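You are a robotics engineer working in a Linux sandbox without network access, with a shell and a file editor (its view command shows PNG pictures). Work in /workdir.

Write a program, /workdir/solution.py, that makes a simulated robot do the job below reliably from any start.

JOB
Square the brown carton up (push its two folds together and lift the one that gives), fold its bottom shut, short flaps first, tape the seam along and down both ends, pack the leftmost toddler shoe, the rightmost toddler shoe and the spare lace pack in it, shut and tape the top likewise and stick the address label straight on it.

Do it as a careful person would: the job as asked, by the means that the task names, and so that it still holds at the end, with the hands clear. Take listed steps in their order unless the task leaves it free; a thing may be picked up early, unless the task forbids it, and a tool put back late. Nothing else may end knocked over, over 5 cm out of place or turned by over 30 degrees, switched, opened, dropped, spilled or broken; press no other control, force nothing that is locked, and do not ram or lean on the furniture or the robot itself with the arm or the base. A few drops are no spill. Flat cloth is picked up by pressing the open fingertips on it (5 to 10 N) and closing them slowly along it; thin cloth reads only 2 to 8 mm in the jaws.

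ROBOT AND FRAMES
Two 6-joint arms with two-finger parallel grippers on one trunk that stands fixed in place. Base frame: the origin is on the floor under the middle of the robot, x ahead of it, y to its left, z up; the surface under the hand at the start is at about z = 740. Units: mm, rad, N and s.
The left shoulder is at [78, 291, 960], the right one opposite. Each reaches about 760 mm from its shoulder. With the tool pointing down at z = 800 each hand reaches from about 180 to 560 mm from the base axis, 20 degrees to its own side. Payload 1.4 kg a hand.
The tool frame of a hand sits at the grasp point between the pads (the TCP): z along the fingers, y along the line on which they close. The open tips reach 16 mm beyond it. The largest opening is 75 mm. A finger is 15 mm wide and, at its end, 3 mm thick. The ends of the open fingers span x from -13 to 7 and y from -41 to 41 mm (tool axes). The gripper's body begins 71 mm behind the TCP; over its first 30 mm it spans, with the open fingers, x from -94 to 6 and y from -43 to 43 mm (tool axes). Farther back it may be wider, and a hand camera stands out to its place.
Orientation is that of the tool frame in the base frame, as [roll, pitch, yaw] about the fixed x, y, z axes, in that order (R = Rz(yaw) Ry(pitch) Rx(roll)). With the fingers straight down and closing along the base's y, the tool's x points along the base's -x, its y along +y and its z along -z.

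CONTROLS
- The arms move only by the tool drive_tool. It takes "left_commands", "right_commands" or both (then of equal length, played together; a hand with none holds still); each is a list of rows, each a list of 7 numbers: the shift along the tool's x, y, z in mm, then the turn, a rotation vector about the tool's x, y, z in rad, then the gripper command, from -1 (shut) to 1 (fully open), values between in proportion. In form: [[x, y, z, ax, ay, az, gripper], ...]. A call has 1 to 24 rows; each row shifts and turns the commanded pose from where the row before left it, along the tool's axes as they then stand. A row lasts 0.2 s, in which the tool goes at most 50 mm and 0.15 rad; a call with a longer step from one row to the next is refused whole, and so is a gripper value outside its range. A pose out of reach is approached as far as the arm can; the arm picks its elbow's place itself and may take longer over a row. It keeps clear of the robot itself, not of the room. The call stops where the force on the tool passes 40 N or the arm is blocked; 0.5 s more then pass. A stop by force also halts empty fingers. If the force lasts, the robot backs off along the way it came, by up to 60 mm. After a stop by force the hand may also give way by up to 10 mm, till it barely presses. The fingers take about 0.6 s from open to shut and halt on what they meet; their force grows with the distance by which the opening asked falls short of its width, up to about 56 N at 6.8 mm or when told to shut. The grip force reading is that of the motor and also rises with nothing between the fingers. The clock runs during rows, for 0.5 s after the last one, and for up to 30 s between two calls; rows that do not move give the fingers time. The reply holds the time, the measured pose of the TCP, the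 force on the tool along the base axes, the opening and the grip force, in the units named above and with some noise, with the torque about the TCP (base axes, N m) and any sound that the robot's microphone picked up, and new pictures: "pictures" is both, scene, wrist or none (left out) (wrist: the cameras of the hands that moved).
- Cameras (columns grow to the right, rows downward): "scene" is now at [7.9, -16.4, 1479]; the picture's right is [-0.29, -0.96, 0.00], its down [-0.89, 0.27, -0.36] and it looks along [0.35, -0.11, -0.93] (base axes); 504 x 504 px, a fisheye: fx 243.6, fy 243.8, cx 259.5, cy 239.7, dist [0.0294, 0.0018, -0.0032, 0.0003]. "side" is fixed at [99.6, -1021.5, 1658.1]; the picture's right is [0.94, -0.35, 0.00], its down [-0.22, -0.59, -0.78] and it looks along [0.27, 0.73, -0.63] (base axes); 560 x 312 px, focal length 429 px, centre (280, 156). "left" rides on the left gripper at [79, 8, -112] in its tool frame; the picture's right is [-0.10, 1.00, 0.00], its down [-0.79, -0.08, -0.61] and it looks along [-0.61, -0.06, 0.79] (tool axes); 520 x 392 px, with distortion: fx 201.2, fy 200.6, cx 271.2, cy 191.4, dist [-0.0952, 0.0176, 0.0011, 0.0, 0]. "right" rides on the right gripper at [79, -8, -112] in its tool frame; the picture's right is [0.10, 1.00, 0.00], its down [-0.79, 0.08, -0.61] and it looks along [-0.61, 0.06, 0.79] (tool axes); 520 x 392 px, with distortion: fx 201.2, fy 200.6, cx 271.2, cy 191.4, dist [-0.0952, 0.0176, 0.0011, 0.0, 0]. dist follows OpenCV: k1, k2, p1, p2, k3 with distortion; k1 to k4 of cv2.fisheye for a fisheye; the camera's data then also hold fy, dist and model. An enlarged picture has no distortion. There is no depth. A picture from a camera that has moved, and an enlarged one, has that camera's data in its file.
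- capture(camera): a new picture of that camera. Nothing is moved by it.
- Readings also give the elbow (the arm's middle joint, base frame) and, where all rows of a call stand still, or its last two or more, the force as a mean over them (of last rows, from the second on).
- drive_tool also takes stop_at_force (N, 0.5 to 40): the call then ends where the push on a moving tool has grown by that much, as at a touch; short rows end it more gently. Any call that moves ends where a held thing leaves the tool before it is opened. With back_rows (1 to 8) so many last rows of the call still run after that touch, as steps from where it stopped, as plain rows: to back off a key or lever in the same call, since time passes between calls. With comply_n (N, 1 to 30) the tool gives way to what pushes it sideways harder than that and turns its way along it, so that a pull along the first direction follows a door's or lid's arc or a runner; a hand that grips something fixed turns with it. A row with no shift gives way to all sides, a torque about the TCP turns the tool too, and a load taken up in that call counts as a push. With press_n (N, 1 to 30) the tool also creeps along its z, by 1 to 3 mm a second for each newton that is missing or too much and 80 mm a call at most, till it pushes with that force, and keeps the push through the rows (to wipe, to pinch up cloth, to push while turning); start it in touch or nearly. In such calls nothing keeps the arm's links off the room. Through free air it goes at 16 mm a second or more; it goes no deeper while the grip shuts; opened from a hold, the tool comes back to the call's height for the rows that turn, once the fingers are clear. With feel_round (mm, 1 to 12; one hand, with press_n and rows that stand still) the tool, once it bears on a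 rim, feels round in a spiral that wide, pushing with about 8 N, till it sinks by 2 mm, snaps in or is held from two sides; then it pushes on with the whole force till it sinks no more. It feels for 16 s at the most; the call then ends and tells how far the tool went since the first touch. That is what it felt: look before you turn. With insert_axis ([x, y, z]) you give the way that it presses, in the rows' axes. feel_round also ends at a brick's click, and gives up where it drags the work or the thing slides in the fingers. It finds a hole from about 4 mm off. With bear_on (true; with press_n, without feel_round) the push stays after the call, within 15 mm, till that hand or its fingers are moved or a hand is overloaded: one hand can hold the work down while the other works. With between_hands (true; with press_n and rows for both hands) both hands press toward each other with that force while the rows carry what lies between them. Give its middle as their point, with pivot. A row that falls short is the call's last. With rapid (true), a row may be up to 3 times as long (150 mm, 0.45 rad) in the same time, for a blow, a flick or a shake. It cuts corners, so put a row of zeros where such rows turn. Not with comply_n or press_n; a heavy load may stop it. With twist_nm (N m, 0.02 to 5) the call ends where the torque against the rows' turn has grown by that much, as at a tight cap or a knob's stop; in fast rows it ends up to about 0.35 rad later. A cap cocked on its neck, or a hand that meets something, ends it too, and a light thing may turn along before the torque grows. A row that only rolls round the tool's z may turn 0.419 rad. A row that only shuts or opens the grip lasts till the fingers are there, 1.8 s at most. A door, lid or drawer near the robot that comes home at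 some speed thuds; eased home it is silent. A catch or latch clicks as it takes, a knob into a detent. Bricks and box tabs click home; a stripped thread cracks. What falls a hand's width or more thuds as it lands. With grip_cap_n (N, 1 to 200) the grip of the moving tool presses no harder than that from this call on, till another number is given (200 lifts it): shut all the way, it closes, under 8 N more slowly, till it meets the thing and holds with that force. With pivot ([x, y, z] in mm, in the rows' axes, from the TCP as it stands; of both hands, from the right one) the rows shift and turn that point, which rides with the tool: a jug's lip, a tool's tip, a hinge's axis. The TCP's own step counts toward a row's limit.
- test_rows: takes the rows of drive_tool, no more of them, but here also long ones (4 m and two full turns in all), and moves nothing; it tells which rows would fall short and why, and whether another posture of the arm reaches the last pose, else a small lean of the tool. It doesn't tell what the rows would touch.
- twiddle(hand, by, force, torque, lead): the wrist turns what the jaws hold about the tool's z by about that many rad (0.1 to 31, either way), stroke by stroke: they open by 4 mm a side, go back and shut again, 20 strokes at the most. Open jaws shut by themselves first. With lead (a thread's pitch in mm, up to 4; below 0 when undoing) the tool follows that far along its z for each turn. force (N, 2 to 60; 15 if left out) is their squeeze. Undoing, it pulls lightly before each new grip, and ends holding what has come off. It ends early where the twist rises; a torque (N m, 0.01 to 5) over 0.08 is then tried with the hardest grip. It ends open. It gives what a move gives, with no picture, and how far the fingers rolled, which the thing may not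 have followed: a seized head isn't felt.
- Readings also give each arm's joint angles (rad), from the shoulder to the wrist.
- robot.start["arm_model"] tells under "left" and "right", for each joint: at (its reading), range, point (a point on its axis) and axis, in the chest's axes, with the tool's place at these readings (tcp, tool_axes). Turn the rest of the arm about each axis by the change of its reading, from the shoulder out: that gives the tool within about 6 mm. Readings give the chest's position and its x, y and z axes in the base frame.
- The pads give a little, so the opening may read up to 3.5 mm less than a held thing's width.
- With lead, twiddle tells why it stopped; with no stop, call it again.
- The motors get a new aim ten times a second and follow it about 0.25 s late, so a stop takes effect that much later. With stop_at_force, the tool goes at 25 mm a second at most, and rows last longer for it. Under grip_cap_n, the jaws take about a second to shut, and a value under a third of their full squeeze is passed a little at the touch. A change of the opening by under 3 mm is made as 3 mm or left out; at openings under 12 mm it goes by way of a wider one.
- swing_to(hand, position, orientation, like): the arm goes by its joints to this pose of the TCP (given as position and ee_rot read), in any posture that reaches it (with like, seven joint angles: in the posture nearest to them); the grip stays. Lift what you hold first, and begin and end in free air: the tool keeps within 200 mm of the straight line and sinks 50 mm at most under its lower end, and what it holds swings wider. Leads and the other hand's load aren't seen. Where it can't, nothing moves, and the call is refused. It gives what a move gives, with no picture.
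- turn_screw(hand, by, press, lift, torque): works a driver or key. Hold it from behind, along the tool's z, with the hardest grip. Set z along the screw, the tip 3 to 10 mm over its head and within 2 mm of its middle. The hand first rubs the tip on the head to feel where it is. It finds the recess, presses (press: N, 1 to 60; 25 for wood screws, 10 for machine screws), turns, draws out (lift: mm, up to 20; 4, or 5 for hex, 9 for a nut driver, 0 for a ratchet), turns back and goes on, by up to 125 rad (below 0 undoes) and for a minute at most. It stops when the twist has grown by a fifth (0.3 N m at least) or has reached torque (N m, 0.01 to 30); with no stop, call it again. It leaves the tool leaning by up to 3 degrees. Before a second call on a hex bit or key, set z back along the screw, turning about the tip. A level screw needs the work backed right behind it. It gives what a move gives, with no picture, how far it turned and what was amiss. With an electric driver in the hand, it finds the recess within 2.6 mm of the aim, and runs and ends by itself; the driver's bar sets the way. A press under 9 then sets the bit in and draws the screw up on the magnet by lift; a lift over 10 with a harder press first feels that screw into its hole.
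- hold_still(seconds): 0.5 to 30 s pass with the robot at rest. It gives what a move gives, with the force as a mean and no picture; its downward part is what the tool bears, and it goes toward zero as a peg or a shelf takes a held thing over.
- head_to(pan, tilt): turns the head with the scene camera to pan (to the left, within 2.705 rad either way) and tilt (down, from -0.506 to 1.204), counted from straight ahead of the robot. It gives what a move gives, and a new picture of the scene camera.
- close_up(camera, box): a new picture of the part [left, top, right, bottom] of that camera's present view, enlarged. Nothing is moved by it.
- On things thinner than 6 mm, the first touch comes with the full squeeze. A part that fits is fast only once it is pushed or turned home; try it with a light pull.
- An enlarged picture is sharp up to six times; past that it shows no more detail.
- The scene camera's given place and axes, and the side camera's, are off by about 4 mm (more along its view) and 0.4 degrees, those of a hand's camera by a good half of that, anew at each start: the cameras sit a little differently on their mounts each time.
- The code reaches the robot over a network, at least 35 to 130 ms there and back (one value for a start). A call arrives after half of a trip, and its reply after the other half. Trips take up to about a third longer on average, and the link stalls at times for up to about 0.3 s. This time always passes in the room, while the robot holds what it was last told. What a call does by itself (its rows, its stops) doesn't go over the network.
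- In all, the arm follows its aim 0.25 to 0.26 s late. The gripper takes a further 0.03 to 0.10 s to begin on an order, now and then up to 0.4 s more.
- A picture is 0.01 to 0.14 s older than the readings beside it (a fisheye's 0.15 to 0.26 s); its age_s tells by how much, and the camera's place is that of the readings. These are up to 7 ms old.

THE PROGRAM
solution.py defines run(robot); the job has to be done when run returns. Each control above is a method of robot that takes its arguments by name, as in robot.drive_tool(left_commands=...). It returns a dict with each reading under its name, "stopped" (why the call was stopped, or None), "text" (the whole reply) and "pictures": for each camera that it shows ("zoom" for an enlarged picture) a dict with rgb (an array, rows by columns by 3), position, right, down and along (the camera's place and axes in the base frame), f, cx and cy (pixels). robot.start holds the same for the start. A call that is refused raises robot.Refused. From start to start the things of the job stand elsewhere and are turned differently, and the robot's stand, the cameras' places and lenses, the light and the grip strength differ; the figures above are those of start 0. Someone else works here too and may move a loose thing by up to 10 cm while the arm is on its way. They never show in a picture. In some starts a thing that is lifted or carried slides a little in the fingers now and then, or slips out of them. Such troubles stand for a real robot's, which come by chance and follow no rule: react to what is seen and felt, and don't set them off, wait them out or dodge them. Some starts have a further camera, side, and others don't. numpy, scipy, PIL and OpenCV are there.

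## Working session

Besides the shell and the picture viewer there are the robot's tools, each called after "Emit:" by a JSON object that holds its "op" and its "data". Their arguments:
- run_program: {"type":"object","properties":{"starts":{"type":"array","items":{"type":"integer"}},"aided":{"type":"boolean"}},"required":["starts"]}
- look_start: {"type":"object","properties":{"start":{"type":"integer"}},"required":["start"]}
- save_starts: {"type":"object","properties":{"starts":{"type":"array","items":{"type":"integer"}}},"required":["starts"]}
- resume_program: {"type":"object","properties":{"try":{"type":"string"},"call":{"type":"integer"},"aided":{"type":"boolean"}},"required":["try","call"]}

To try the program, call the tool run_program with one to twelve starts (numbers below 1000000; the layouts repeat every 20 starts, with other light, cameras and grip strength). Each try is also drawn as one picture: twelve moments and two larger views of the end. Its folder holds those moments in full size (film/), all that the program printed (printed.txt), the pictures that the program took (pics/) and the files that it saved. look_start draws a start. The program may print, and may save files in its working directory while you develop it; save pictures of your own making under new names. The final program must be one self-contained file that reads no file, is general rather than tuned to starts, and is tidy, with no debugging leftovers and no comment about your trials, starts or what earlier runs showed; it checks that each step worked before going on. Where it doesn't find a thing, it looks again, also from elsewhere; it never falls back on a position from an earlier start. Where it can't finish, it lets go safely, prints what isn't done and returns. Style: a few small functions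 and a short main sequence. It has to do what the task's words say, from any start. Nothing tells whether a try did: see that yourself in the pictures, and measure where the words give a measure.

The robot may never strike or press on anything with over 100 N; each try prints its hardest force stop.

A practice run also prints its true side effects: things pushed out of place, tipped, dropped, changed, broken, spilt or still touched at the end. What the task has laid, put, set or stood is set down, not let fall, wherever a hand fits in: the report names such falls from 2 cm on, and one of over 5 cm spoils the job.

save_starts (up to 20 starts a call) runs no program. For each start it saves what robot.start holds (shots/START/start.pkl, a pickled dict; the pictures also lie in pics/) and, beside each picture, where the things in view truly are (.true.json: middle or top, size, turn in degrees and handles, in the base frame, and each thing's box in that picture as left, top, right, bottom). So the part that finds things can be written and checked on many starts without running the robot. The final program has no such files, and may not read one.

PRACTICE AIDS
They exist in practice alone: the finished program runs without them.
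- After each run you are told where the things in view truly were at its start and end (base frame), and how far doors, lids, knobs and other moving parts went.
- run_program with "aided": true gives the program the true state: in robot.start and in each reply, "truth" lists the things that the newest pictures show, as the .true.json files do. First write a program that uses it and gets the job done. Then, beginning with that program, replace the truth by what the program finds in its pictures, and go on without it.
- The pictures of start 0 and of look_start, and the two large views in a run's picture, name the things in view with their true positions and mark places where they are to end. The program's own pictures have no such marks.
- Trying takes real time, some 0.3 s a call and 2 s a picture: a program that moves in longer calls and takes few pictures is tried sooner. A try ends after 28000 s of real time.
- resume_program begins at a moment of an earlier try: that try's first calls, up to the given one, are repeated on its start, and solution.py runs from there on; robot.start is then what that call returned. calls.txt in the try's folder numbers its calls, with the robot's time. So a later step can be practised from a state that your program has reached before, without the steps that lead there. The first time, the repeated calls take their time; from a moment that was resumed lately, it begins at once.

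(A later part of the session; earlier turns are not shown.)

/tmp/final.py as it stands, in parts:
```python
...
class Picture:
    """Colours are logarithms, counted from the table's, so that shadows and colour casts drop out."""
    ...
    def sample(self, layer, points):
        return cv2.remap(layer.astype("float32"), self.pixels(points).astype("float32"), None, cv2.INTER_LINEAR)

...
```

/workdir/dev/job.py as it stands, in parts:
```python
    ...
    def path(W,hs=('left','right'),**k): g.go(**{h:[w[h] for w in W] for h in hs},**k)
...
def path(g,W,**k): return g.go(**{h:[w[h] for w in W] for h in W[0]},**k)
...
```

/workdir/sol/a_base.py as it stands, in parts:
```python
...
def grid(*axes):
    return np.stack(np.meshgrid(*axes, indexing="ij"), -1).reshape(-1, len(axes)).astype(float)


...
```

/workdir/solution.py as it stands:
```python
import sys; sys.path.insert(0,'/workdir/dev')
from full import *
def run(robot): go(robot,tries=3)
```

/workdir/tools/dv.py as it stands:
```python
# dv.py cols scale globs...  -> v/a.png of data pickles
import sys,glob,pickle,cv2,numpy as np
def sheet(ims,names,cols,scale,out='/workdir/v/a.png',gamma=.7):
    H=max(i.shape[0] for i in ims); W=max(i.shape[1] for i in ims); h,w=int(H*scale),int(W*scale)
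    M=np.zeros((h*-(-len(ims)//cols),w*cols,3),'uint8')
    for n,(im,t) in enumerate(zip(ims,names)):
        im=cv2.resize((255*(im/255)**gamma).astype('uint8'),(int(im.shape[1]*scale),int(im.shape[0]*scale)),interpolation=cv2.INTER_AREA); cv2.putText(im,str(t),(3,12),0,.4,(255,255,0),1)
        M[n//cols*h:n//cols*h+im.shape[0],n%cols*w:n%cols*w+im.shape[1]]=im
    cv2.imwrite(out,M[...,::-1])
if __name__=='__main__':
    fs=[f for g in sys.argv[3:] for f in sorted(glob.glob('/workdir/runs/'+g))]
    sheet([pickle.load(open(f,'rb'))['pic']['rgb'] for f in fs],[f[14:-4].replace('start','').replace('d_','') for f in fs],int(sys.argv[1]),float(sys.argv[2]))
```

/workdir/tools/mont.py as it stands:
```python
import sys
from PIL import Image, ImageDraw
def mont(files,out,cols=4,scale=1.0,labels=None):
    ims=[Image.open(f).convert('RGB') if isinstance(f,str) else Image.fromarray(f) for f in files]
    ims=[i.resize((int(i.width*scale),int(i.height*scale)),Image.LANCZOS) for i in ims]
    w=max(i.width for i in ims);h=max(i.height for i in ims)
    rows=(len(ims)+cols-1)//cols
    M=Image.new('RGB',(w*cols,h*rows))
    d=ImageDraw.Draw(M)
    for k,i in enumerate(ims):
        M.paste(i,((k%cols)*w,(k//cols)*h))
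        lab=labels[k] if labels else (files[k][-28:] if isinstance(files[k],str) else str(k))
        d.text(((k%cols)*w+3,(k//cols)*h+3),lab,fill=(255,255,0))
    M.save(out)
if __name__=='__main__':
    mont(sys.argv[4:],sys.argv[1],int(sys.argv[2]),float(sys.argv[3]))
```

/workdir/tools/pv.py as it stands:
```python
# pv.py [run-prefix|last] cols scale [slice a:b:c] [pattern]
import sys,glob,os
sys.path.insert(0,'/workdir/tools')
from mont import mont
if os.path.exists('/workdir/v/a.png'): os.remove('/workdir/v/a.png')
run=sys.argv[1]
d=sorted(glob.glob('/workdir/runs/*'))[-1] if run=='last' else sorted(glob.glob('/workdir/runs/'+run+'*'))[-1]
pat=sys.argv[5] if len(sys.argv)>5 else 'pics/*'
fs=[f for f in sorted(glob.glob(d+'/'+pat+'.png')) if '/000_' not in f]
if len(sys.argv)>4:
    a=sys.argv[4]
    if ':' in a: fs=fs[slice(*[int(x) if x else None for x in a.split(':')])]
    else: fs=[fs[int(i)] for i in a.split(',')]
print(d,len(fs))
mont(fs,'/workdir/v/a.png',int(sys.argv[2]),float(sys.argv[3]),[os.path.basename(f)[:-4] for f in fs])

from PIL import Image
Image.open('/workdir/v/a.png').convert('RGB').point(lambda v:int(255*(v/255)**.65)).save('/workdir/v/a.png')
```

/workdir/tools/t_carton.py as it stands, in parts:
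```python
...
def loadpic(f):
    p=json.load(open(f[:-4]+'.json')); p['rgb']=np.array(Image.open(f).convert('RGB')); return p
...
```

Emit:
{"op": "run_program", "data": {"starts": [109,112,108,113], "aided": true}}

```text
start 109: the program ran to its end; ended at 331 s after 152 calls; force stops 0; side effects: none; picture: runs/097_start109/film.png
truly, at the start (base frame, mm): toddler shoe middle [691.0, -25.0, 771.0], turned -150.0 degrees; brown carton inside top [324.0, -48.0, 828.0], turned -142.0 degrees; toddler shoe middle [583.0, -84.0, 771.0], turned -173.0 degrees; spare lace pack middle [580.0, 84.0, 754.0], turned -132.0 degrees; address label middle [711.0, -232.0, 815.0], turned -180.0 degrees; brown carton back wall middle [219.0, -188.0, 752.0], turned to 178.0 degrees (shut 90.0, open 0.0); brown carton left bottom flap middle [323.0, 10.0, 749.0], turned to 0.0 degrees (shut 90.0, open 0.0); brown carton front bottom flap middle [293.0, -9.0, 742.0], turned to 0.0 degrees (shut 90.0, open 0.0); brown carton back top flap middle [277.0, -262.0, 752.0], turned to 0.0 degrees (shut 90.0, open 0.0); brown carton left wall middle [379.0, -61.0, 749.0], turned to 2.0 degrees (shut 90.0, open 0.0); brown carton front top flap middle [410.0, -156.0, 742.0], turned to 0.0 degrees (shut 90.0, open 0.0); brown carton left top flap middle [435.0, -131.0, 749.0], turned to 0.0 degrees (shut 90.0, open 0.0); brown carton back bottom flap middle [160.0, -115.0, 752.0], turned to 0.0 degrees (shut 90.0, open 0.0); red tape gun middle [248.0, -510.0, 769.0], turned 21.0 degrees
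truly, at the end (base frame, mm): toddler shoe middle [691.0, -25.0, 771.0], turned -150.0 degrees; brown carton inside top [278.0, 32.0, 828.0], turned -90.0 degrees; toddler shoe middle [583.0, -84.0, 771.0], turned -173.0 degrees; spare lace pack middle [580.0, 84.0, 754.0], turned -132.0 degrees; address label middle [711.0, -232.0, 815.0], turned -180.0 degrees; red tape gun middle [248.0, -510.0, 769.0], turned 21.0 degrees; brown carton left bottom flap middle [232.0, 67.0, 749.0], turned to -0.7 degrees (shut 90.0, open 0.0); brown carton left wall middle [322.0, 67.0, 749.0], turned to 2.0 degrees (shut 90.0, open 0.0); brown carton front bottom flap middle [228.0, 32.0, 742.0], turned to 0.6 degrees (shut 90.0, open 0.0); shoe wipe middle [-85.0, -610.0, 747.0], its own corners [[-87.0, -600.0, 749.0], [-91.0, -610.0, 744.0], [-84.0, -622.0, 746.0], [-79.0, -615.0, 741.0]], 49% lying open; brown carton left top flap middle [412.0, 66.0, 749.0], turned to -0.2 degrees (shut 90.0, open 0.0); brown carton front top flap middle [416.0, 31.0, 742.0], turned to 0.4 degrees (shut 90.0, open 0.0)
truly, parts that move: brown carton back wall turns from 90 (shut) to 0 (open) degrees: 178 at the start, 178 to 178 on the way, 178 at the end; brown carton left bottom flap turns from 90 (shut) to 0 (open) degrees: 0 at the start, -0.8 to 1.6 on the way, -0.7 at the end; brown carton front bottom flap turns from 90 (shut) to 0 (open) degrees: 0 at the start, -1.3 to 0.8 on the way, 0.6 at the end; brown carton back top flap turns from 90 (shut) to 0 (open) degrees: 0 at the start, -0.3 to 1.8 on the way, 0.4 at the end; brown carton left wall turns from 90 (shut) to 0 (open) degrees: 2 at the start, 2 to 2 on the way, 2 at the end; brown carton front top flap turns from 90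 (shut) to 0 (open) degrees: 0 at the start, 0 to 0.7 on the way, 0.4 at the end; brown carton left top flap turns from 90 (shut) to 0 (open) degrees: 0 at the start, -0.5 to 0.4 on the way, -0.2 at the end; brown carton back bottom flap turns from 90 (shut) to 0 (open) degrees: 0 at the start, -0.5 to 0.4 on the way, -0.1 at the end
Trouble: the carton doesn't open
Trouble: the carton doesn't open
Trouble: the carton doesn't open
TROUBLE the carton doesn't open

start 112: the program ran to its end; ended at 442 s after 237 calls; force stops 0; side effects: none; picture: runs/097_start112/film.png
truly, at the start (base frame, mm): toddler shoe middle [754.0, 61.0, 771.0], turned -154.0 degrees; brown carton inside top [477.0, -117.0, 828.0], turned -149.0 degrees; toddler shoe middle [647.0, -16.0, 771.0], turned -147.0 degrees; spare lace pack middle [623.0, 146.0, 754.0], turned -81.0 degrees; address label middle [765.0, -127.0, 815.0], turned -135.0 degrees; brown carton back wall middle [354.0, -243.0, 752.0], turned to 178.0 degrees (shut 90.0, open 0.0); brown carton back bottom flap middle [306.0, -163.0, 752.0], turned to 0.0 degrees (shut 90.0, open 0.0); brown carton right bottom flap middle [278.0, -184.0, 745.0], turned to -0.0 degrees (shut 90.0, open 0.0); brown carton back top flap middle [403.0, -324.0, 752.0], turned to 0.0 degrees (shut 90.0, open 0.0); brown carton front bottom flap middle [451.0, -75.0, 742.0], turned to 0.0 degrees (shut 90.0, open 0.0); brown carton left wall middle [530.0, -137.0, 749.0], turned to 2.0 degrees (shut 90.0, open 0.0); brown carton left bottom flap middle [483.0, -60.0, 749.0], turned to 0.0 degrees (shut 90.0, open 0.0); brown carton front top flap middle [548.0, -236.0, 742.0], turned to 0.0 degrees (shut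 90.0, open 0.0); red tape gun middle [231.0, -458.0, 769.0], turned 11.0 degrees; brown carton left top flap middle [576.0, -214.0, 749.0], turned to 0.0 degrees (shut 90.0, open 0.0); carton leaflet middle [622.0, -501.0, 873.0], turned -150.0 degrees
truly, at the end (base frame, mm): brown carton middle [366.0, -239.0, 876.0], turned -46.0 degrees; toddler shoe middle [754.0, 61.0, 771.0], turned -154.0 degrees; brown carton inside top [428.0, -179.0, 921.0], turned -46.0 degrees; toddler shoe middle [647.0, -16.0, 771.0], turned -147.0 degrees; spare lace pack middle [623.0, 146.0, 754.0], turned -81.0 degrees; address label middle [765.0, -127.0, 815.0], turned -135.0 degrees; red tape gun middle [231.0, -458.0, 769.0], turned 11.0 degrees; shoe wipe middle [-50.0, -538.0, 747.0], its own corners [[-51.0, -528.0, 749.0], [-56.0, -539.0, 744.0], [-48.0, -550.0, 746.0], [-44.0, -543.0, 741.0]], 49% lying open; brown carton front bottom flap middle [388.0, -218.0, 957.0], turned to 46.4 degrees (shut 90.0, open 0.0); yellow tub middle [-21.0, -700.0, 767.0], turned -58.0 degrees; brown carton front top flap middle [366.0, -238.0, 783.0], turned to 1.6 degrees (shut 90.0, open 0.0); brown carton right bottom flap middle [486.0, -238.0, 922.0], turned to 92.0 degrees (shut 90.0, open 0.0); brown carton left wall middle [347.0, -93.0, 876.0], turned to 87.7 degrees (shut 90.0, open 0.0)
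truly, parts that move: brown carton back wall turns from 90 (shut) to 0 (open) degrees: 178 at the start, 45 to 178 on the way, 92.3 at the end; brown carton back bottom flap turns from 90 (shut) to 0 (open) degrees: 0 at the start, -28.2 to 82.1 on the way, 45.2 at the end; brown carton right bottom flap turns from 90 (shut) to 0 (open) degrees: -0 at the start, -1.2 to 161.3 on the way, 92 at the end; brown carton back top flap turns from 90 (shut) to 0 (open) degrees: 0 at the start, 0 to 1.4 on the way, 1.1 at the end; brown carton front bottom flap turns from 90 (shut) to 0 (open) degrees: 0 at the start, -1.5 to 83 on the way, 46.4 at the end; brown carton left wall turns from 90 (shut) to 0 (open) degrees: 2 at the start, 2 to 135 on the way, 87.7 at the end; brown carton left bottom flap turns from 90 (shut) to 0 (open) degrees: 0 at the start, 0 to 160.2 on the way, 94.4 at the end; brown carton front top flap turns from 90 (shut) to 0 (open) degrees: 0 at the start, 0 to 2 on the way, 1.6 at the end
Trouble: an arm fell short
Trouble: an arm fell short
Trouble: an arm fell short
TROUBLE an arm fell short

start 108: the program ran to its end; ended at 1277 s after 720 calls; force stops 0; side effects: parcel label is still touched; picture: runs/097_start108/film.png
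truly, at the start (base frame, mm): toddler shoe middle [606.0, -82.0, 771.0], turned -146.0 degrees; brown carton inside top [330.0, -186.0, 828.0], turned -149.0 degrees; toddler shoe middle [529.0, -128.0, 771.0], turned -152.0 degrees; spare lace pack middle [454.0, -3.0, 754.0], turned -85.0 degrees; address label middle [647.0, -244.0, 815.0], turned -149.0 degrees; brown carton left wall middle [383.0, -206.0, 749.0], turned to 2.0 degrees (shut 90.0, open 0.0); brown carton back wall middle [208.0, -313.0, 752.0], turned to 178.0 degrees (shut 90.0, open 0.0); brown carton front bottom flap middle [304.0, -144.0, 742.0], turned to 0.0 degrees (shut 90.0, open 0.0); brown carton left bottom flap middle [336.0, -129.0, 749.0], turned to 0.0 degrees (shut 90.0, open 0.0); brown carton front top flap middle [402.0, -304.0, 742.0], turned to 0.0 degrees (shut 90.0, open 0.0); brown carton left top flap middle [430.0, -283.0, 749.0], turned to 0.0 degrees (shut 90.0, open 0.0); brown carton back bottom flap middle [160.0, -233.0, 752.0], turned to 0.0 degrees (shut 90.0, open 0.0); brown carton back top flap middle [257.0, -393.0, 752.0], turned to 0.0 degrees (shut 90.0, open 0.0); label feeder middle [660.0, -266.0, 777.0], turned -149.0 degrees
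truly, at the end (base frame, mm): brown carton middle [304.0, -316.0, 792.0], turned 132.0 degrees; toddler shoe middle [427.0, -269.0, 779.0], turned -141.0 degrees; brown carton inside top [368.0, -258.0, 748.0], turned 132.0 degrees; toddler shoe middle [368.0, -311.0, 779.0], turned -145.0 degrees; spare lace pack middle [421.0, -312.0, 787.0], turned -51.0 degrees; address label middle [180.0, -498.0, 1013.0], turned 79.0 degrees; red tape gun middle [61.0, -611.0, 769.0], turned 27.0 degrees; brown carton front top flap middle [336.0, -287.0, 843.0], turned to 90.2 degrees (shut 90.0, open 0.0); brown carton left top flap middle [420.0, -316.0, 839.0], turned to 90.0 degrees (shut 90.0, open 0.0); brown carton right top flap middle [315.0, -199.0, 837.0], turned to 93.5 degrees (shut 90.0, open 0.0); brown carton left wall middle [449.0, -348.0, 792.0], turned to 89.2 degrees (shut 90.0, open 0.0); brown carton front bottom flap middle [336.0, -287.0, 742.0], turned to 90.0 degrees (shut 90.0, open 0.0); brown carton back top flap middle [399.0, -228.0, 843.0], turned to 90.2 degrees (shut 90.0, open 0.0); carton leaflet middle [504.0, -634.0, 873.0], turned -149.0 degrees; brown carton left bottom flap middle [420.0, -316.0, 745.0], turned to 89.7 degrees (shut 90.0, open 0.0); brown carton right wall middle [286.0, -167.0, 792.0], turned to 89.2 degrees (shut 90.0, open 0.0)
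truly, parts that move: brown carton left wall turns from 90 (shut) to 0 (open) degrees: 2 at the start, 2 to 135 on the way, 89.2 at the end; brown carton back wall turns from 90 (shut) to 0 (open) degrees: 178 at the start, 45 to 178 on the way, 90.8 at the end; brown carton front bottom flap turns from 90 (shut) to 0 (open) degrees: 0 at the start, -0.9 to 90.4 on the way, 90 at the end; brown carton left bottom flap turns from 90 (shut) to 0 (open) degrees: 0 at the start, 0 to 159.8 on the way, 89.7 at the end; brown carton front top flap turns from 90 (shut) to 0 (open) degrees: 0 at the start, -3.2 to 90.3 on the way, 90.2 at the end; brown carton left top flap turns from 90 (shut) to 0 (open) degrees: 0 at the start, -2.4 to 100.5 on the way, 90 at the end; brown carton back bottom flap turns from 90 (shut) to 0 (open) degrees: 0 at the start, -30.8 to 90.3 on the way, 90 at the end; brown carton back top flap turns from 90 (shut) to 0 (open) degrees: 0 at the start, -1.1 to 90.3 on the way, 90.2 at the end
Trouble: the label isn't on the carton
Trouble: the label isn't on the carton
Trouble: the label isn't on the carton
TROUBLE the label isn't on the carton

start 113: the program ran to its end; ended at 248 s after 143 calls; force stops 0; side effects: none; picture: runs/097_start113/film.png
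truly, at the start (base frame, mm): brown carton middle [396.0, 23.0, 742.0], turned -75.0 degrees; toddler shoe middle [363.0, 347.0, 771.0], turned -113.0 degrees; brown carton inside top [353.0, 11.0, 828.0], turned -75.0 degrees; toddler shoe middle [344.0, 223.0, 771.0], turned -93.0 degrees; spare lace pack middle [221.0, 252.0, 754.0], turned 59.0 degrees; address label middle [562.0, 134.0, 815.0], turned -97.0 degrees; brown carton left bottom flap middle [300.0, 33.0, 749.0], turned to 0.0 degrees (shut 90.0, open 0.0); brown carton front bottom flap middle [305.0, -2.0, 742.0], turned to 0.0 degrees (shut 90.0, open 0.0); brown carton left wall middle [387.0, 57.0, 749.0], turned to 2.0 degrees (shut 90.0, open 0.0); brown carton back bottom flap middle [349.0, -166.0, 752.0], turned to 0.0 degrees (shut 90.0, open 0.0); brown carton back wall middle [440.0, -142.0, 752.0], turned to 178.0 degrees (shut 90.0, open 0.0); brown carton left top flap middle [474.0, 80.0, 749.0], turned to 0.0 degrees (shut 90.0, open 0.0); brown carton front top flap middle [487.0, 47.0, 742.0], turned to 0.0 degrees (shut 90.0, open 0.0); brown carton back top flap middle [530.0, -118.0, 752.0], turned to 0.0 degrees (shut 90.0, open 0.0); label feeder middle [588.0, 131.0, 777.0], turned -97.0 degrees
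truly, at the end (base frame, mm): toddler shoe middle [363.0, 347.0, 771.0], turned -113.0 degrees; brown carton inside top [307.0, -68.0, 828.0], turned -94.0 degrees; toddler shoe middle [344.0, 223.0, 771.0], turned -93.0 degrees; spare lace pack middle [221.0, 252.0, 754.0], turned 59.0 degrees; address label middle [562.0, 134.0, 815.0], turned -97.0 degrees; brown carton right bottom flap middle [252.0, -190.0, 828.0], turned to -0.1 degrees (shut 90.0, open 0.0); shoe wipe middle [378.0, -657.0, 747.0], its own corners [[369.0, -652.0, 749.0], [375.0, -662.0, 744.0], [388.0, -664.0, 746.0], [385.0, -656.0, 741.0]], 49% lying open; brown carton right wall middle [342.0, -197.0, 829.0], turned to 87.3 degrees (shut 90.0, open 0.0)
truly, parts that move: brown carton left bottom flap turns from 90 (shut) to 0 (open) degrees: 0 at the start, 0 to 0.3 on the way, 0.3 at the end; brown carton front bottom flap turns from 90 (shut) to 0 (open) degrees: 0 at the start, 0 to 0.3 on the way, 0.3 at the end; brown carton left wall turns from 90 (shut) to 0 (open) degrees: 2 at the start, 2 to 135 on the way, 87.3 at the end; brown carton back bottom flap turns from 90 (shut) to 0 (open) degrees: 0 at the start, 0 to 0.4 on the way, 0.4 at the end; brown carton back wall turns from 90 (shut) to 0 (open) degrees: 178 at the start, 45 to 178 on the way, 92.7 at the end; brown carton left top flap turns from 90 (shut) to 0 (open) degrees: 0 at the start, 0 to 0.5 on the way, 0.5 at the end; brown carton front top flap turns from 90 (shut) to 0 (open) degrees: 0 at the start, 0 to 0.3 on the way, 0.3 at the end; brown carton back top flap turns from 90 (shut) to 0 (open) degrees: 0 at the start, 0 to 0.5 on the way, 0.4 at the end
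Trouble: stopped in row 12 (left hand): the arm was blocked (forearm on something outside); the commanded pose is now the measured one
Trouble: stopped in row 3 (left hand): the arm was blocked (forearm on something outside); the commanded pose is now the measured one
Trouble: stopped in row 2 (left hand): the arm was blocked (forearm on something outside); the commanded pose is now the measured one
TROUBLE stopped in row 2 (left hand): the arm was blocked (forearm on something outside); the commanded pose is now the measured one
```

```bash
cd /workdir; cat runs/097_start109/log.txt; echo; tail -22 runs/097_start112/log.txt; echo; cat runs/097_start113/log.txt; echo; grep -v '^# *-\?[0-9]* -\?[0-9]* [0-9]* >' runs/097_start108/log.txt | sed 's/array//g; s/[(),]//g; s/  */ /g; s/\. / /g'
```

```text
== 0look_round: call 8 t6
   left 0.1 0.2 0.0 0.5 0.1 2.5 -1.6 -3.2 4.5 1.3 -1.3 0.95
== 1calibrate: call 25 t32
   right 0.9 0.9 -0.0 -0.3 0.5 -0.6 -6.9 -4.7 -14.5 0.4 -2.9 0.94
== 2calibrate: call 43 t63
   span 16.5 2.0196859970919263
   span 18.5 1.9436271833689034
   span 20.5 2.0328050271336906
Trouble: the carton doesn't open
   ! 81 heard: thud
   span 16.5 2.309399911189132
   span 18.5 2.4133218880224376
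   span 20.5 2.243857776599384
Trouble: the carton doesn't open
   ! 111 heard: thud
   span 16.5 2.892968182371419
   span 18.5 2.605603102894065
   span 20.5 2.639396751854747
Trouble: the carton doesn't open
   ! 146 heard: thud
TROUBLE the carton doesn't open

   box (424,-178,876,-46) th88 lb99 rb99
    > (422,-186,880,-47) th88 bb82 lb94 rb92
# roll [-0.3  2.8 -4.7] 2.9
== 7roll_flap: call 180 t349
   box (422,-186,876,-47) th90 lb94 rb92
   box (427,-183,876,-47) th89 bb45 lb94 rb92 q1.00/0.80
    > (432,-182,879,-46) th88 bb45 fb83 lb95 rb92
# roll [ 0.8 -1.7 -4.1] 2.9
== 8roll_flap: call 194 t380
   box (431,-182,876,-46) th88 fb46 lb94 rb92
   ! 197 right hand out of reach, approached as far as the arm can: row 6 (row 6: the arm would meet the robot's body; short by 13.0 mm and 0.0 rad)
Trouble: an arm fell short
    > (431,-182,876,-46) th88 fb46 lb94 rb92
   box (431,-182,876,-46) th88 fb46 rb92
   ! 211 right hand out of reach, approached as far as the arm can: row 6 (row 6: the arm would meet the robot's body; short by 15.0 mm and 0.0 rad)
Trouble: an arm fell short
    > (431,-182,876,-46) th88 fb46 lb94 rb92
   ! 225 right hand out of reach, approached as far as the arm can: row 6 (row 6: the arm would meet the robot's body; short by 14.0 mm and 0.0 rad)
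Trouble: an arm fell short
    > (431,-182,876,-46) th88 fb46 lb94 rb92
TROUBLE an arm fell short
    > (431,-182,876,-46) th88 fb46 rb92

== 0look_round: call 8 t6
   left -0.5 1.8 0.1 1.0 0.6 -2.2 4.3 -9.9 10.9 1.4 -1.1 0.96
== 1calibrate: call 25 t31
   right 0.9 0.6 0.3 2.1 -0.3 -0.9 13.3 -10.7 -11.4 1.1 -1.1 0.91
== 2calibrate: call 43 t60
   span 16.5 -22.23864425090659
   box (351,-75,829,-94) th87 
== 3square_up: call 109 t213
   ! 111 the left forearm leant on something, up to 47 N hardest press of base, trunk or arm so far: 47 N stops so far: 1 stopped in row 12 (left hand): the ar
Trouble: stopped in row 12 (left hand): the arm was blocked (forearm on something outside); the commanded pose is now the measured one
    > (351,-75,829,-94) th88 
   ! 113 the left forearm leant on something, up to 10 N hardest press of base, trunk or arm so far: 47 N stops so far: 1
   ! 114 the left forearm leant on something, up to 4 N hardest press of base, trunk or arm so far: 47 N stops so far: 1
   ! 115 the left forearm leant on something, up to 41 N hardest press of base, trunk or arm so far: 47 N stops so far: 2 stopped in row 5 (left hand): the arm
   ! 116 the left forearm leant on something, up to 12 N hardest press of base, trunk or arm so far: 47 N stops so far: 2
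   ! 117 the left forearm leant on something, up to 10 N hardest press of base, trunk or arm so far: 47 N stops so far: 2
   ! 118 the left forearm leant on something, up to 45 N hardest press of base, trunk or arm so far: 47 N stops so far: 3 stopped in row 5 (left hand): the arm
   ! 119 the left forearm leant on something, up to 17 N hardest press of base, trunk or arm so far: 47 N stops so far: 3
   ! 120 the left forearm leant on something, up to 12 N hardest press of base, trunk or arm so far: 47 N stops so far: 3
   ! 121 the left forearm leant on something, up to 34 N hardest press of base, trunk or arm so far: 47 N stops so far: 4 stopped in row 5 (left hand): the arm
   ! 123 the left forearm leant on something, up to 60 N hardest press of base, trunk or arm so far: 57 N stops so far: 5 stopped in row 3 (left hand): the arm
Trouble: stopped in row 3 (left hand): the arm was blocked (forearm on something outside); the commanded pose is now the measured one
    > (351,-75,829,-94) th87 
   ! 125 the left forearm leant on something, up to 6 N hardest press of base, trunk or arm so far: 57 N stops so far: 5
   ! 126 hardest press of base, trunk or arm so far: 57 N stops so far: 5
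   ! 127 the left forearm leant on something, up to 30 N hardest press of base, trunk or arm so far: 57 N stops so far: 5
   ! 128 the left forearm leant on something, up to 26 N hardest press of base, trunk or arm so far: 57 N stops so far: 6 stopped in row 2 (left hand): the arm
   ! 129 the left forearm leant on something, up to 10 N hardest press of base, trunk or arm so far: 57 N stops so far: 6
   ! 130 hardest press of base, trunk or arm so far: 57 N stops so far: 6
   ! 131 the left forearm leant on something, up to 15 N hardest press of base, trunk or arm so far: 57 N stops so far: 7 stopped in row 4 (left hand): the arm
   ! 132 the left forearm leant on something, up to 10 N hardest press of base, trunk or arm so far: 57 N stops so far: 7
   ! 133 the left forearm leant on something, up to 8 N hardest press of base, trunk or arm so far: 57 N stops so far: 7
   ! 134 the left forearm leant on something, up to 21 N hardest press of base, trunk or arm so far: 57 N stops so far: 8 stopped in row 4 (left hand): the arm
   ! 136 the left forearm leant on something, up to 43 N hardest press of base, trunk or arm so far: 57 N stops so far: 9 stopped in row 2 (left hand): the arm
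Trouble: stopped in row 2 (left hand): the arm was blocked (forearm on something outside); the commanded pose is now the measured one
    > (351,-75,829,-94) th87 
   ! 138 the left forearm leant on something, up to 14 N hardest press of base, trunk or arm so far: 57 N stops so far: 9
   ! 139 the left forearm leant on something, up to 14 N hardest press of base, trunk or arm so far: 57 N stops so far: 9
   ! 140 the left forearm leant on something, up to 16 N hardest press of base, trunk or arm so far: 57 N stops so far: 9
   ! 141 hardest press of base, trunk or arm so far: 57 N stops so far: 9
   ! 142 the left forearm leant on something, up to 15 N hardest press of base, trunk or arm so far: 57 N stops so far: 10 stopped in row 5 (left hand): the ar
TROUBLE stopped in row 2 (left hand): the arm was blocked (forearm on something outside); the commanded pose is now the measured one
    > (350,-76,835,-94) th90 

 z tape gun err [8 0 1.] q0.51/0.00
 z tape gun err [ 9 -5 -2.] q0.51/0.00
 r tape gun err [-27 -39 8.] 
== 0look_round: call 11 t9
 left 0.5 0.9 0.3 -0.6 0.9 -1.7 -3.4 -2.6 -0.2 0.3 -1.8 0.95
== 1calibrate: call 28 t34
 right -1.0 0.8 0.3 2.9 -0.7 4.9 4.1 -8.6 -12.8 1.2 -2.5 0.95
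== 2calibrate: call 46 t64
 span 16.5 -24.092012440324538
 box 300-232829-88 th88 
== 3square_up: call 104 t205
 box 385-225876-55 th77 bb-9
== 4stand_up: call 116 t233
 box 385-225876-55 th77 bb-9 ERR [7 5.] 0
 box 377-238877-49 th84 bb-9 ERR [6 5.] -0
 box 384-235876-54 th88 bb-9 lb24 ERR [7 5.] 0
# fold 0 'l' [-2 -1 -4.] [ 0.3 -0.1 -0.3] 'r' [-0 -0 -1.] [-0.1 0.4 -1.2]
# fold 16 'l' [-4 -1 -5.] [-0.2 -0.3 -0.2] 'r' [-0 -0 -1.] [ 1.2 0.1 -1.6]
# fold 35 'l' [4 0 5.] [ 2.1 -0.2 -2.1] 'r' [ 2 -2 -1.] [-0.1 -0.3 -1.9]
# fold 55 'l' [6 0 7.] [ 5.3 -0.1 -3.4] 'r' [ 3 -2 -1.] [-2 -1.6 -2.2]
# fold 75 'l' [ 6 -0 7.] [ 4.1 -0.1 -3.7] 'r' [ 1 -1 -0.] [-0.8 -1.8 -2.2]
# fold 90 'l' [-4 -1 3.] [ 1.6 -0.1 -3.1] 'r' [-0 -0 -0.] [ 0.1 -1.8 -2.2]
# fold 108 'l' [-1 -0 -3.] [-0.1 -0.2 -3.3] 'r' [-2 1 -0.] [ 2.7 -1.6 -2.2]
# fold 126 'l' [ 2 0 -0.] [-1.4 -0.2 -2.9] 'r' [-3 1 -0.] [ 4 -1.3 -2.3]
# fold 144 'l' [ 5 1 -1.] [-2.1 -0.1 -2.3] 'r' [-3 1 -1.] [ 4.5 -1.1 -2.3]
# fold 158 'l' [ 5 -0 -1.] [-2.2 -0.1 -1.5] 'r' [-3 1 -1.] [ 4.2 -0.9 -2.4]
 > 383-236877-53 th88 bb-9 lb160
== 5fold_left_flap: call 157 t297
 box 382-236876-53 th88 bb-9 lb90
# fold 0 'l' [ 2 -2 1.] [ 1 0 -0.9] 'r' [-6 -1 -1.] [-0.3 -0.5 0.9]
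# fold 16 'l' [-2 -4 -1.] [ 5.9 -0.2 -0.9] 'r' [ 5 -0 1.] [-4.2 -0.6 -0.3]
# fold 35 'l' [-1 -2 -1.] [ 4.7 -0.4 -0.8] 'r' [-0 2 2.] [-3.9 -0.5 -1.2]
# fold 55 'l' [-1 1 -0.] [ 3.7 -0.2 -0.8] 'r' [-5 1 2.] [-3.7 -0.6 -1.7]
# fold 75 'l' [1 0 0.] [ 3.1 -0.2 -0.8] 'r' [-7 1 -0.] [-3.1 -0.4 -2.4]
# fold 90 'l' [1 1 1.] [ 2.7 -0.2 -0.6] 'r' [-5 1 1.] [-2.4 -0.4 -2.2]
# fold 96 'l' [1 1 1.] [ 2.6 -0.1 -0.4] 'r' [-1 0 -1.] [-2 -0.2 -2.5]
 > 380-241876-53 th89 bb-9 lb90 rb96
# fold 65 'l' [ 7 -4 22.] [ 1.2 -0.3 -1.5] 'r' [17 8 11.] [-0.4 -0.5 -1.4]
# fold 90 'l' [12 -0 12.] [ 0.1 -0.3 -1.5] 'r' [3 7 1.] [ 2 0.4 -2.5]
# fold 108 'l' [8 1 2.] [-0.3 -0.3 -2 ] 'r' [-8 1 -0.] [ 2.7 0.7 -2.3]
# fold 126 'l' [7 1 1.] [-0.9 -0.3 -1.9] 'r' [-13 -6 -3.] [ 2.9 0.3 -1.6]
# fold 144 'l' [ 4 1 -3.] [-1.6 -0.2 -1.6] 'r' [-13 -6 -6.] [ 3 0.1 -1.2]
# fold 158 'l' [ 0 0 -5.] [-2 -0.2 -1.4] 'r' [ -7 -9 -11.] [ 3.6 -0.2 -2.4]
 > 382-238878-52 th90 bb-16 lb158 rb160
== 6fold_right_flap: call 185 t345
 box 380-238876-52 th89 bb-13 lb94 rb92
 box 384-233877-51 th88 lb94 rb92
 box 386-236877-55 th88 lb94 rb92
 > 381-243882-56 th88 bb81 lb96 rb92
# roll [ 0.5 4.4 -11 ] 2.9
== 7roll_flap: call 201 t379
 box 382-242876-56 th89 bb45 lb94 rb92
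 box 387-240876-57 th89 bb45 lb94 rb92 q1.00/0.77
 > 398-238883-54 th88 bb45 fb82 lb94 rb92
# roll [ -0.2 -3 -10.4] 2.7
== 8roll_flap: call 215 t410
 box 397-236876-55 th88 bb45 fb46 lb94 rb92
 r tape gun err [-6 -1 -2.] 
 r tape gun err [-5 1 -1.] 
 box? 402-238876-55 [83 90 46 54.] 
 near [ 2 -6 1.] 0.88
 box 396-235876-55 th88 bb90 fb90 lb94 rb92 ERR [-0 6.] -0
 roller off -24 err -1 m0.72
 ! 295 heard: snap
 box 406-236876-50 th88 bb90 fb90 lb94 rb92
 tape 1.0
== 9tape: call 310 t570
 > c [ 410 -232 877.] phi -0 b -1
 > c [ 410 -249 935.] phi 55 b -6
 > c [ 442 -282 890.] phi 74 b 0
 box 410-263864-146 th88 bb90 fb90 lb92 rb90 ERR [-1 3.] 87
 tape 0.0
== 10turn_on_end: call 326 t601
 box 410-263864-146 th88 bb90 fb90 lb92 rb90 ERR [-1 4.] 88
 > c [ 410 -260 864.] phi 90 b -0
 > c [ 357 -177 808.] phi -180 b -11
 box 345-184792-57 th88 fb90 ERR [7 5.] -0
== 11turn_on_bottom: call 340 t627
 box 345-184792-57 th88 fb90
 l shoe err [ 5 -3 3.] 
 l shoe err [ 20 -67 16.] q0.93/0.49
# pack 44 46.6 [ 0.2 -0.1 -2.8]
 in box [44 32 -13 0 54 170 -21 0 -91 179 -38 0]
== 12pack: call 357 t664
 box 359-179792-56 th88 ERR [7 0.] -1
 l shoe err [ 5 -5 -4.] 
 l shoe err [ 6 -5 -11.] q1.08/0.64
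# pack 36 46.6 [-2 3.4 -8 ]
 in box [43 32 -13 0 37 -31 -13 4 -90 189 -38 0]
== 13pack: call 378 t705
 box 357-189792-53 th88 fb90
 l lace pack err [ 9 -2 -2.] 
# pack 44 44.0 [ -1.5 4.8 -10.8]
 in box [43 32 -13 0 37 -31 -13 4 77 6 1 39]
== 14pack: call 395 t741
 box 384-222792-57 th88 bb90 fb90 lb90
# fold 0 'l' [ 0 -0 -1.] [ 1.2 0.2 -1.3] 'r' [ 1 -2 -2.] [ 0.9 0.1 -2.2]
# fold 16 'l' [-4 -0 -2.] [ 4 0.2 -2.1] 'r' [ 4 -3 -2.] [-1.6 -0.7 -2.9]
# fold 35 'l' [-2 1 -5.] [ 5.9 0.1 -1.9] 'r' [-2 -2 -1.] [-3.5 -1.4 -2.5]
# fold 55 'l' [-3 0 -3.] [ 4.5 0.1 -3.5] 'r' [-2 -2 -1.] [-3.2 -1.7 -2.4]
# fold 75 'l' [-2 0 -8.] [ 3.9 0.1 -5.8] 'r' [-4 -2 -2.] [-1.8 -2 -2.4]
# fold 90 'l' [-3 1 -2.] [ 2.1 0.1 -6 ] 'r' [-5 -1 -2.] [-2 -2 -2.4]
# fold 108 'l' [0 0 4.] [-0.2 0.2 -5 ] 'r' [-6 -1 -2.] [-0.6 -2.2 -2.3]
# fold 126 'l' [ 4 -1 5.] [-1.7 0.2 -3.8] 'r' [-7 -0 -2.] [ 0.7 -2.1 -2.3]
# fold 144 'l' [4 0 0.] [-2.7 0.2 -2.9] 'r' [-7 -0 -2.] [ 1.2 -1.9 -2.4]
# fold 158 'l' [-5 0 -6.] [-3.6 0.2 -2.8] 'r' [-6 -1 -2.] [ 0.7 -2 -2.3]
 > 394-236792-57 th88 bb90 fb90 rb90 rt163
== 15fold_left_flap: call 424 t787
 box 394-236792-57 th88 bb90 lb90 rb90 rt94
# fold 0 'l' [ 0 -2 1.] [ 3.1 0 -2.1] 'r' [-5 -2 -2.] [-0.8 -0.5 1.5]
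# fold 16 'l' [-5 -1 -4.] [ 6.4 -0.1 -1.8] 'r' [3 2 3.] [-4.6 -0.6 1.2]
# fold 35 'l' [-3 -1 -1.] [ 4.9 -0.1 -1.2] 'r' [-3 2 1.] [-4.7 -0.4 0 ]
# fold 55 'l' [-2 1 -1.] [ 3.7 -0.1 -0.8] 'r' [-2 1 1.] [-3.9 -0.3 -1.1]
# fold 75 'l' [-2 1 -1.] [ 1.9 -0 -0.4] 'r' [-3 1 1.] [-2.8 -0.3 -1.6]
# fold 90 'l' [-0 1 0.] [ 0.7 0.1 -0.2] 'r' [-4 1 -0.] [-1.9 -0.1 -2 ]
# fold 96 'l' [2 2 2.] [0.7 0.1 0 ] 'r' [-4 1 -1.] [-1.8 0.2 -2.3]
 > 396-240792-59 th88 bb90 lb90 lt94 rb90 rt94
== 16fold_right_flap: call 446 t820
 box 395-240792-59 th88 fb90 lb90 lt48 rt94
 box 398-237792-60 th88 bb90 fb90 lb90 lt48 rt94
 box 404-238793-63 th88 bb90 fb90 lb90 lt48 rt94
 box 405-239793-64 th88 bb90 fb90 lb90 lt48 rt94
# fold 55 'l' [-1 1 -1.] [-1 -1.4 0.6] 'r' [1 1 0.] [-0.4 0.1 0.5]
# fold 75 'l' [-0 1 -1.] [-1.1 -1.4 0.6] 'r' [ 0 -0 2.] [-0.6 0 -0.9]
# fold 90 'l' [ 0 1 -1.] [-1.4 -1.2 0.3] 'r' [-0 0 3.] [ 0 -0.1 -1.4]
# fold 97 'l' [ 1 0 -0.] [-1.1 -1 0 ] 'r' [-2 -0 -2.] [ 0.5 0 -2.7]
 > 380-245792-68 th88 bb90 fb90 lb90 lt90 rt94
 > 416-222802-64 th88 bt79 fb90 lb90 lt100 rb90 rt94
# roll [ 7.4 -29.4 -21.8] 3.7
== 17roll_flap: call 474 t870
 box 387-235792-68 th88 bt44 fb90 lb90 lt85 rt94
 box 390-233792-68 th88 bb90 bt44 fb90 lb90 lt85 rt94 q1.00/0.77
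 box 395-240792-67 th88 bb90 bt44 fb90 lb90 lt85 rt94 q1.00/0.77
 > 399-240794-63 th89 bb90 bt42 fb90 ft83 lb90 lt89 rt94
# roll [ 2 6.9 -5.6] 3.1
== 18roll_flap: call 492 t904
 box 400-238792-64 th89 bt42 fb90 ft45 lb90 lt88 rt94
 box 398-237795-66 th89 bb90 bt46 fb90 ft45 lb90 lt88 rt94
 box 380-244796-56 th89 bb90 bt45 fb90 ft45 lb90 lt88 rt94
 r tape gun err [-5 1 -1.] 
 box 380-242792-56 th89 bb90 bt44 fb90 ft45 lb90 lt88 rt94
 near [ 9 -5 -2.] 0.88
 box 380-242792-56 th89 bb90 bt90 fb90 ft90 lb90 lt90 rt94 q1.00/0.80
 roller off -21 err 1 m0.70
 ! 580 heard: snap
 ! 582 heard: snap
 box 386-242792-53 th89 bt90 fb90 ft90 lb90 lt90 rt94
 tape 1.0
== 19tape: call 595 t1076
 Holdhand='right' skew=15 pitch=34
 label [22 0 133 6 50 [880.0 971.0]]
 label [12 -3 70 6 9 [845.0 879.0]]
 ! 619 right hand out of reach approached as far as the arm can: row 9 row 9: the arm would meet the other arm; short by 5.0 mm and 0.0 rad
 label [-24 -2 70 2 17 [845.0 880.0]]
 label [55 -313 211 45 82 [946.0 1060.0]]
 box 367-258792-48 th89 bt90 fb90 ft90 lb90 lt90 rt94
 z stuck label 442-119740-136 q0.09/0.66
Trouble: the label isn't on the carton
 > 367-258792-48 th89 bt90 fb90 ft90 lb90 lt90 rt94
 z label err [-568 431 -23.] q1.14/0.65
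 Holdhand='left' skew=-15 pitch=34
 label [56 -285 207 11 94 [937.0 1061.0]]
 label [48 -286 207 11 86 [937.0 1062.0]]
 label [13 -26 71 -31 180 [844.0 881.0]]
 label [54 -309 217 73 88 [949.0 1068.0]]
 box 368-258792-48 th89 bt90 fb90 ft90 lb90 lt90 rt94
 z stuck label 451-119740-104 q0.08/0.69
Trouble: the label isn't on the carton
 > 368-258792-48 th89 bt90 fb90 ft90 lb90 lt90 rt94
 z label err [-572 443 -83.] q1.14/0.65
 Holdhand='left' skew=-15 pitch=34
 label [58 -301 217 73 88 [949.0 1068.0]]
 label [58 -301 217 73 88 [949.0 1068.0]]
 label [9 -17 71 -30 180 [844.0 881.0]]
 label [53 -309 223 73 88 [956.0 1074.0]]
 z stuck label 447-117740-102 q0.08/0.70
Trouble: the label isn't on the carton
 > 368-258792-48 th89 bt90 fb90 ft90 lb90 lt90 rt94
TROUBLE the label isn't on the carton
 > 368-258792-48 th89 bt90 fb90 ft90 lb90 lt90 rt94
```

```bash
cd /workdir; grep -h "span" runs/*/printed.txt | awk '{printf "%s:%.0f ", $2,$3}'; python3 tools/pv.py 097_start109 4 0.7 2:10 'film/*'
```

```text
16.5:-27 16.5:-24 16.5:-20 16.5:-24 16.5:-24 16.5:-21 16.5:-25 16.5:-24 16.5:-20 16.5:-24 16.5:-2 18.5:-23 16.5:-21 16.5:-23 16.5:-19 16.5:-24 16.5:-2 18.5:-22 16.5:-23 16.5:-24 /workdir/runs/097_start109 8
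```

View /workdir/v/a.png

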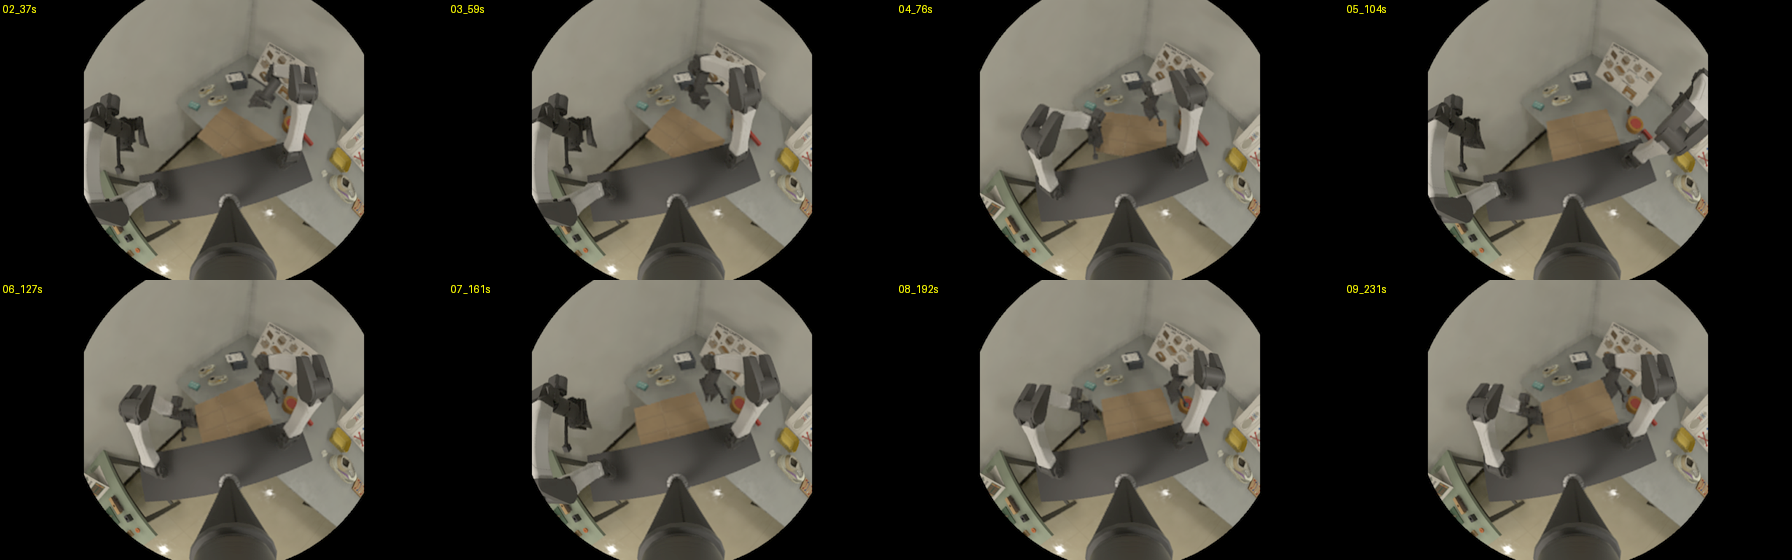

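```bash
cd /workdir; cat > /tmp/a.py <<'E'
import sys; sys.path.insert(0,'dev')
from full import *
from dv import sheet
G=grid(range(1000,-200,-4),range(700,-900,-4),[740]).reshape(300,400,3); ims=[]
for k in range(20):
    d=loadpic('shots/%d/pics/000_scene.png'%k); p=Picture(d); im=p.sample(d['rgb'],G); im=(255*(im/np.percentile(im,99.5)).clip(0,1)**.9).astype('uint8')
    for x in range(0,1000,200): im[(1000-x)//4,::6]=(255,255,0)
    for y in range(-800,700,200): im[::6,(700-y)//4]=(255,255,0) if y else (255,0,0)
    ims.append(im)
sheet(ims,[str(k) for k in range(20)],5,1)
E
python3 /tmp/a.py
```

```text
(no output)
```

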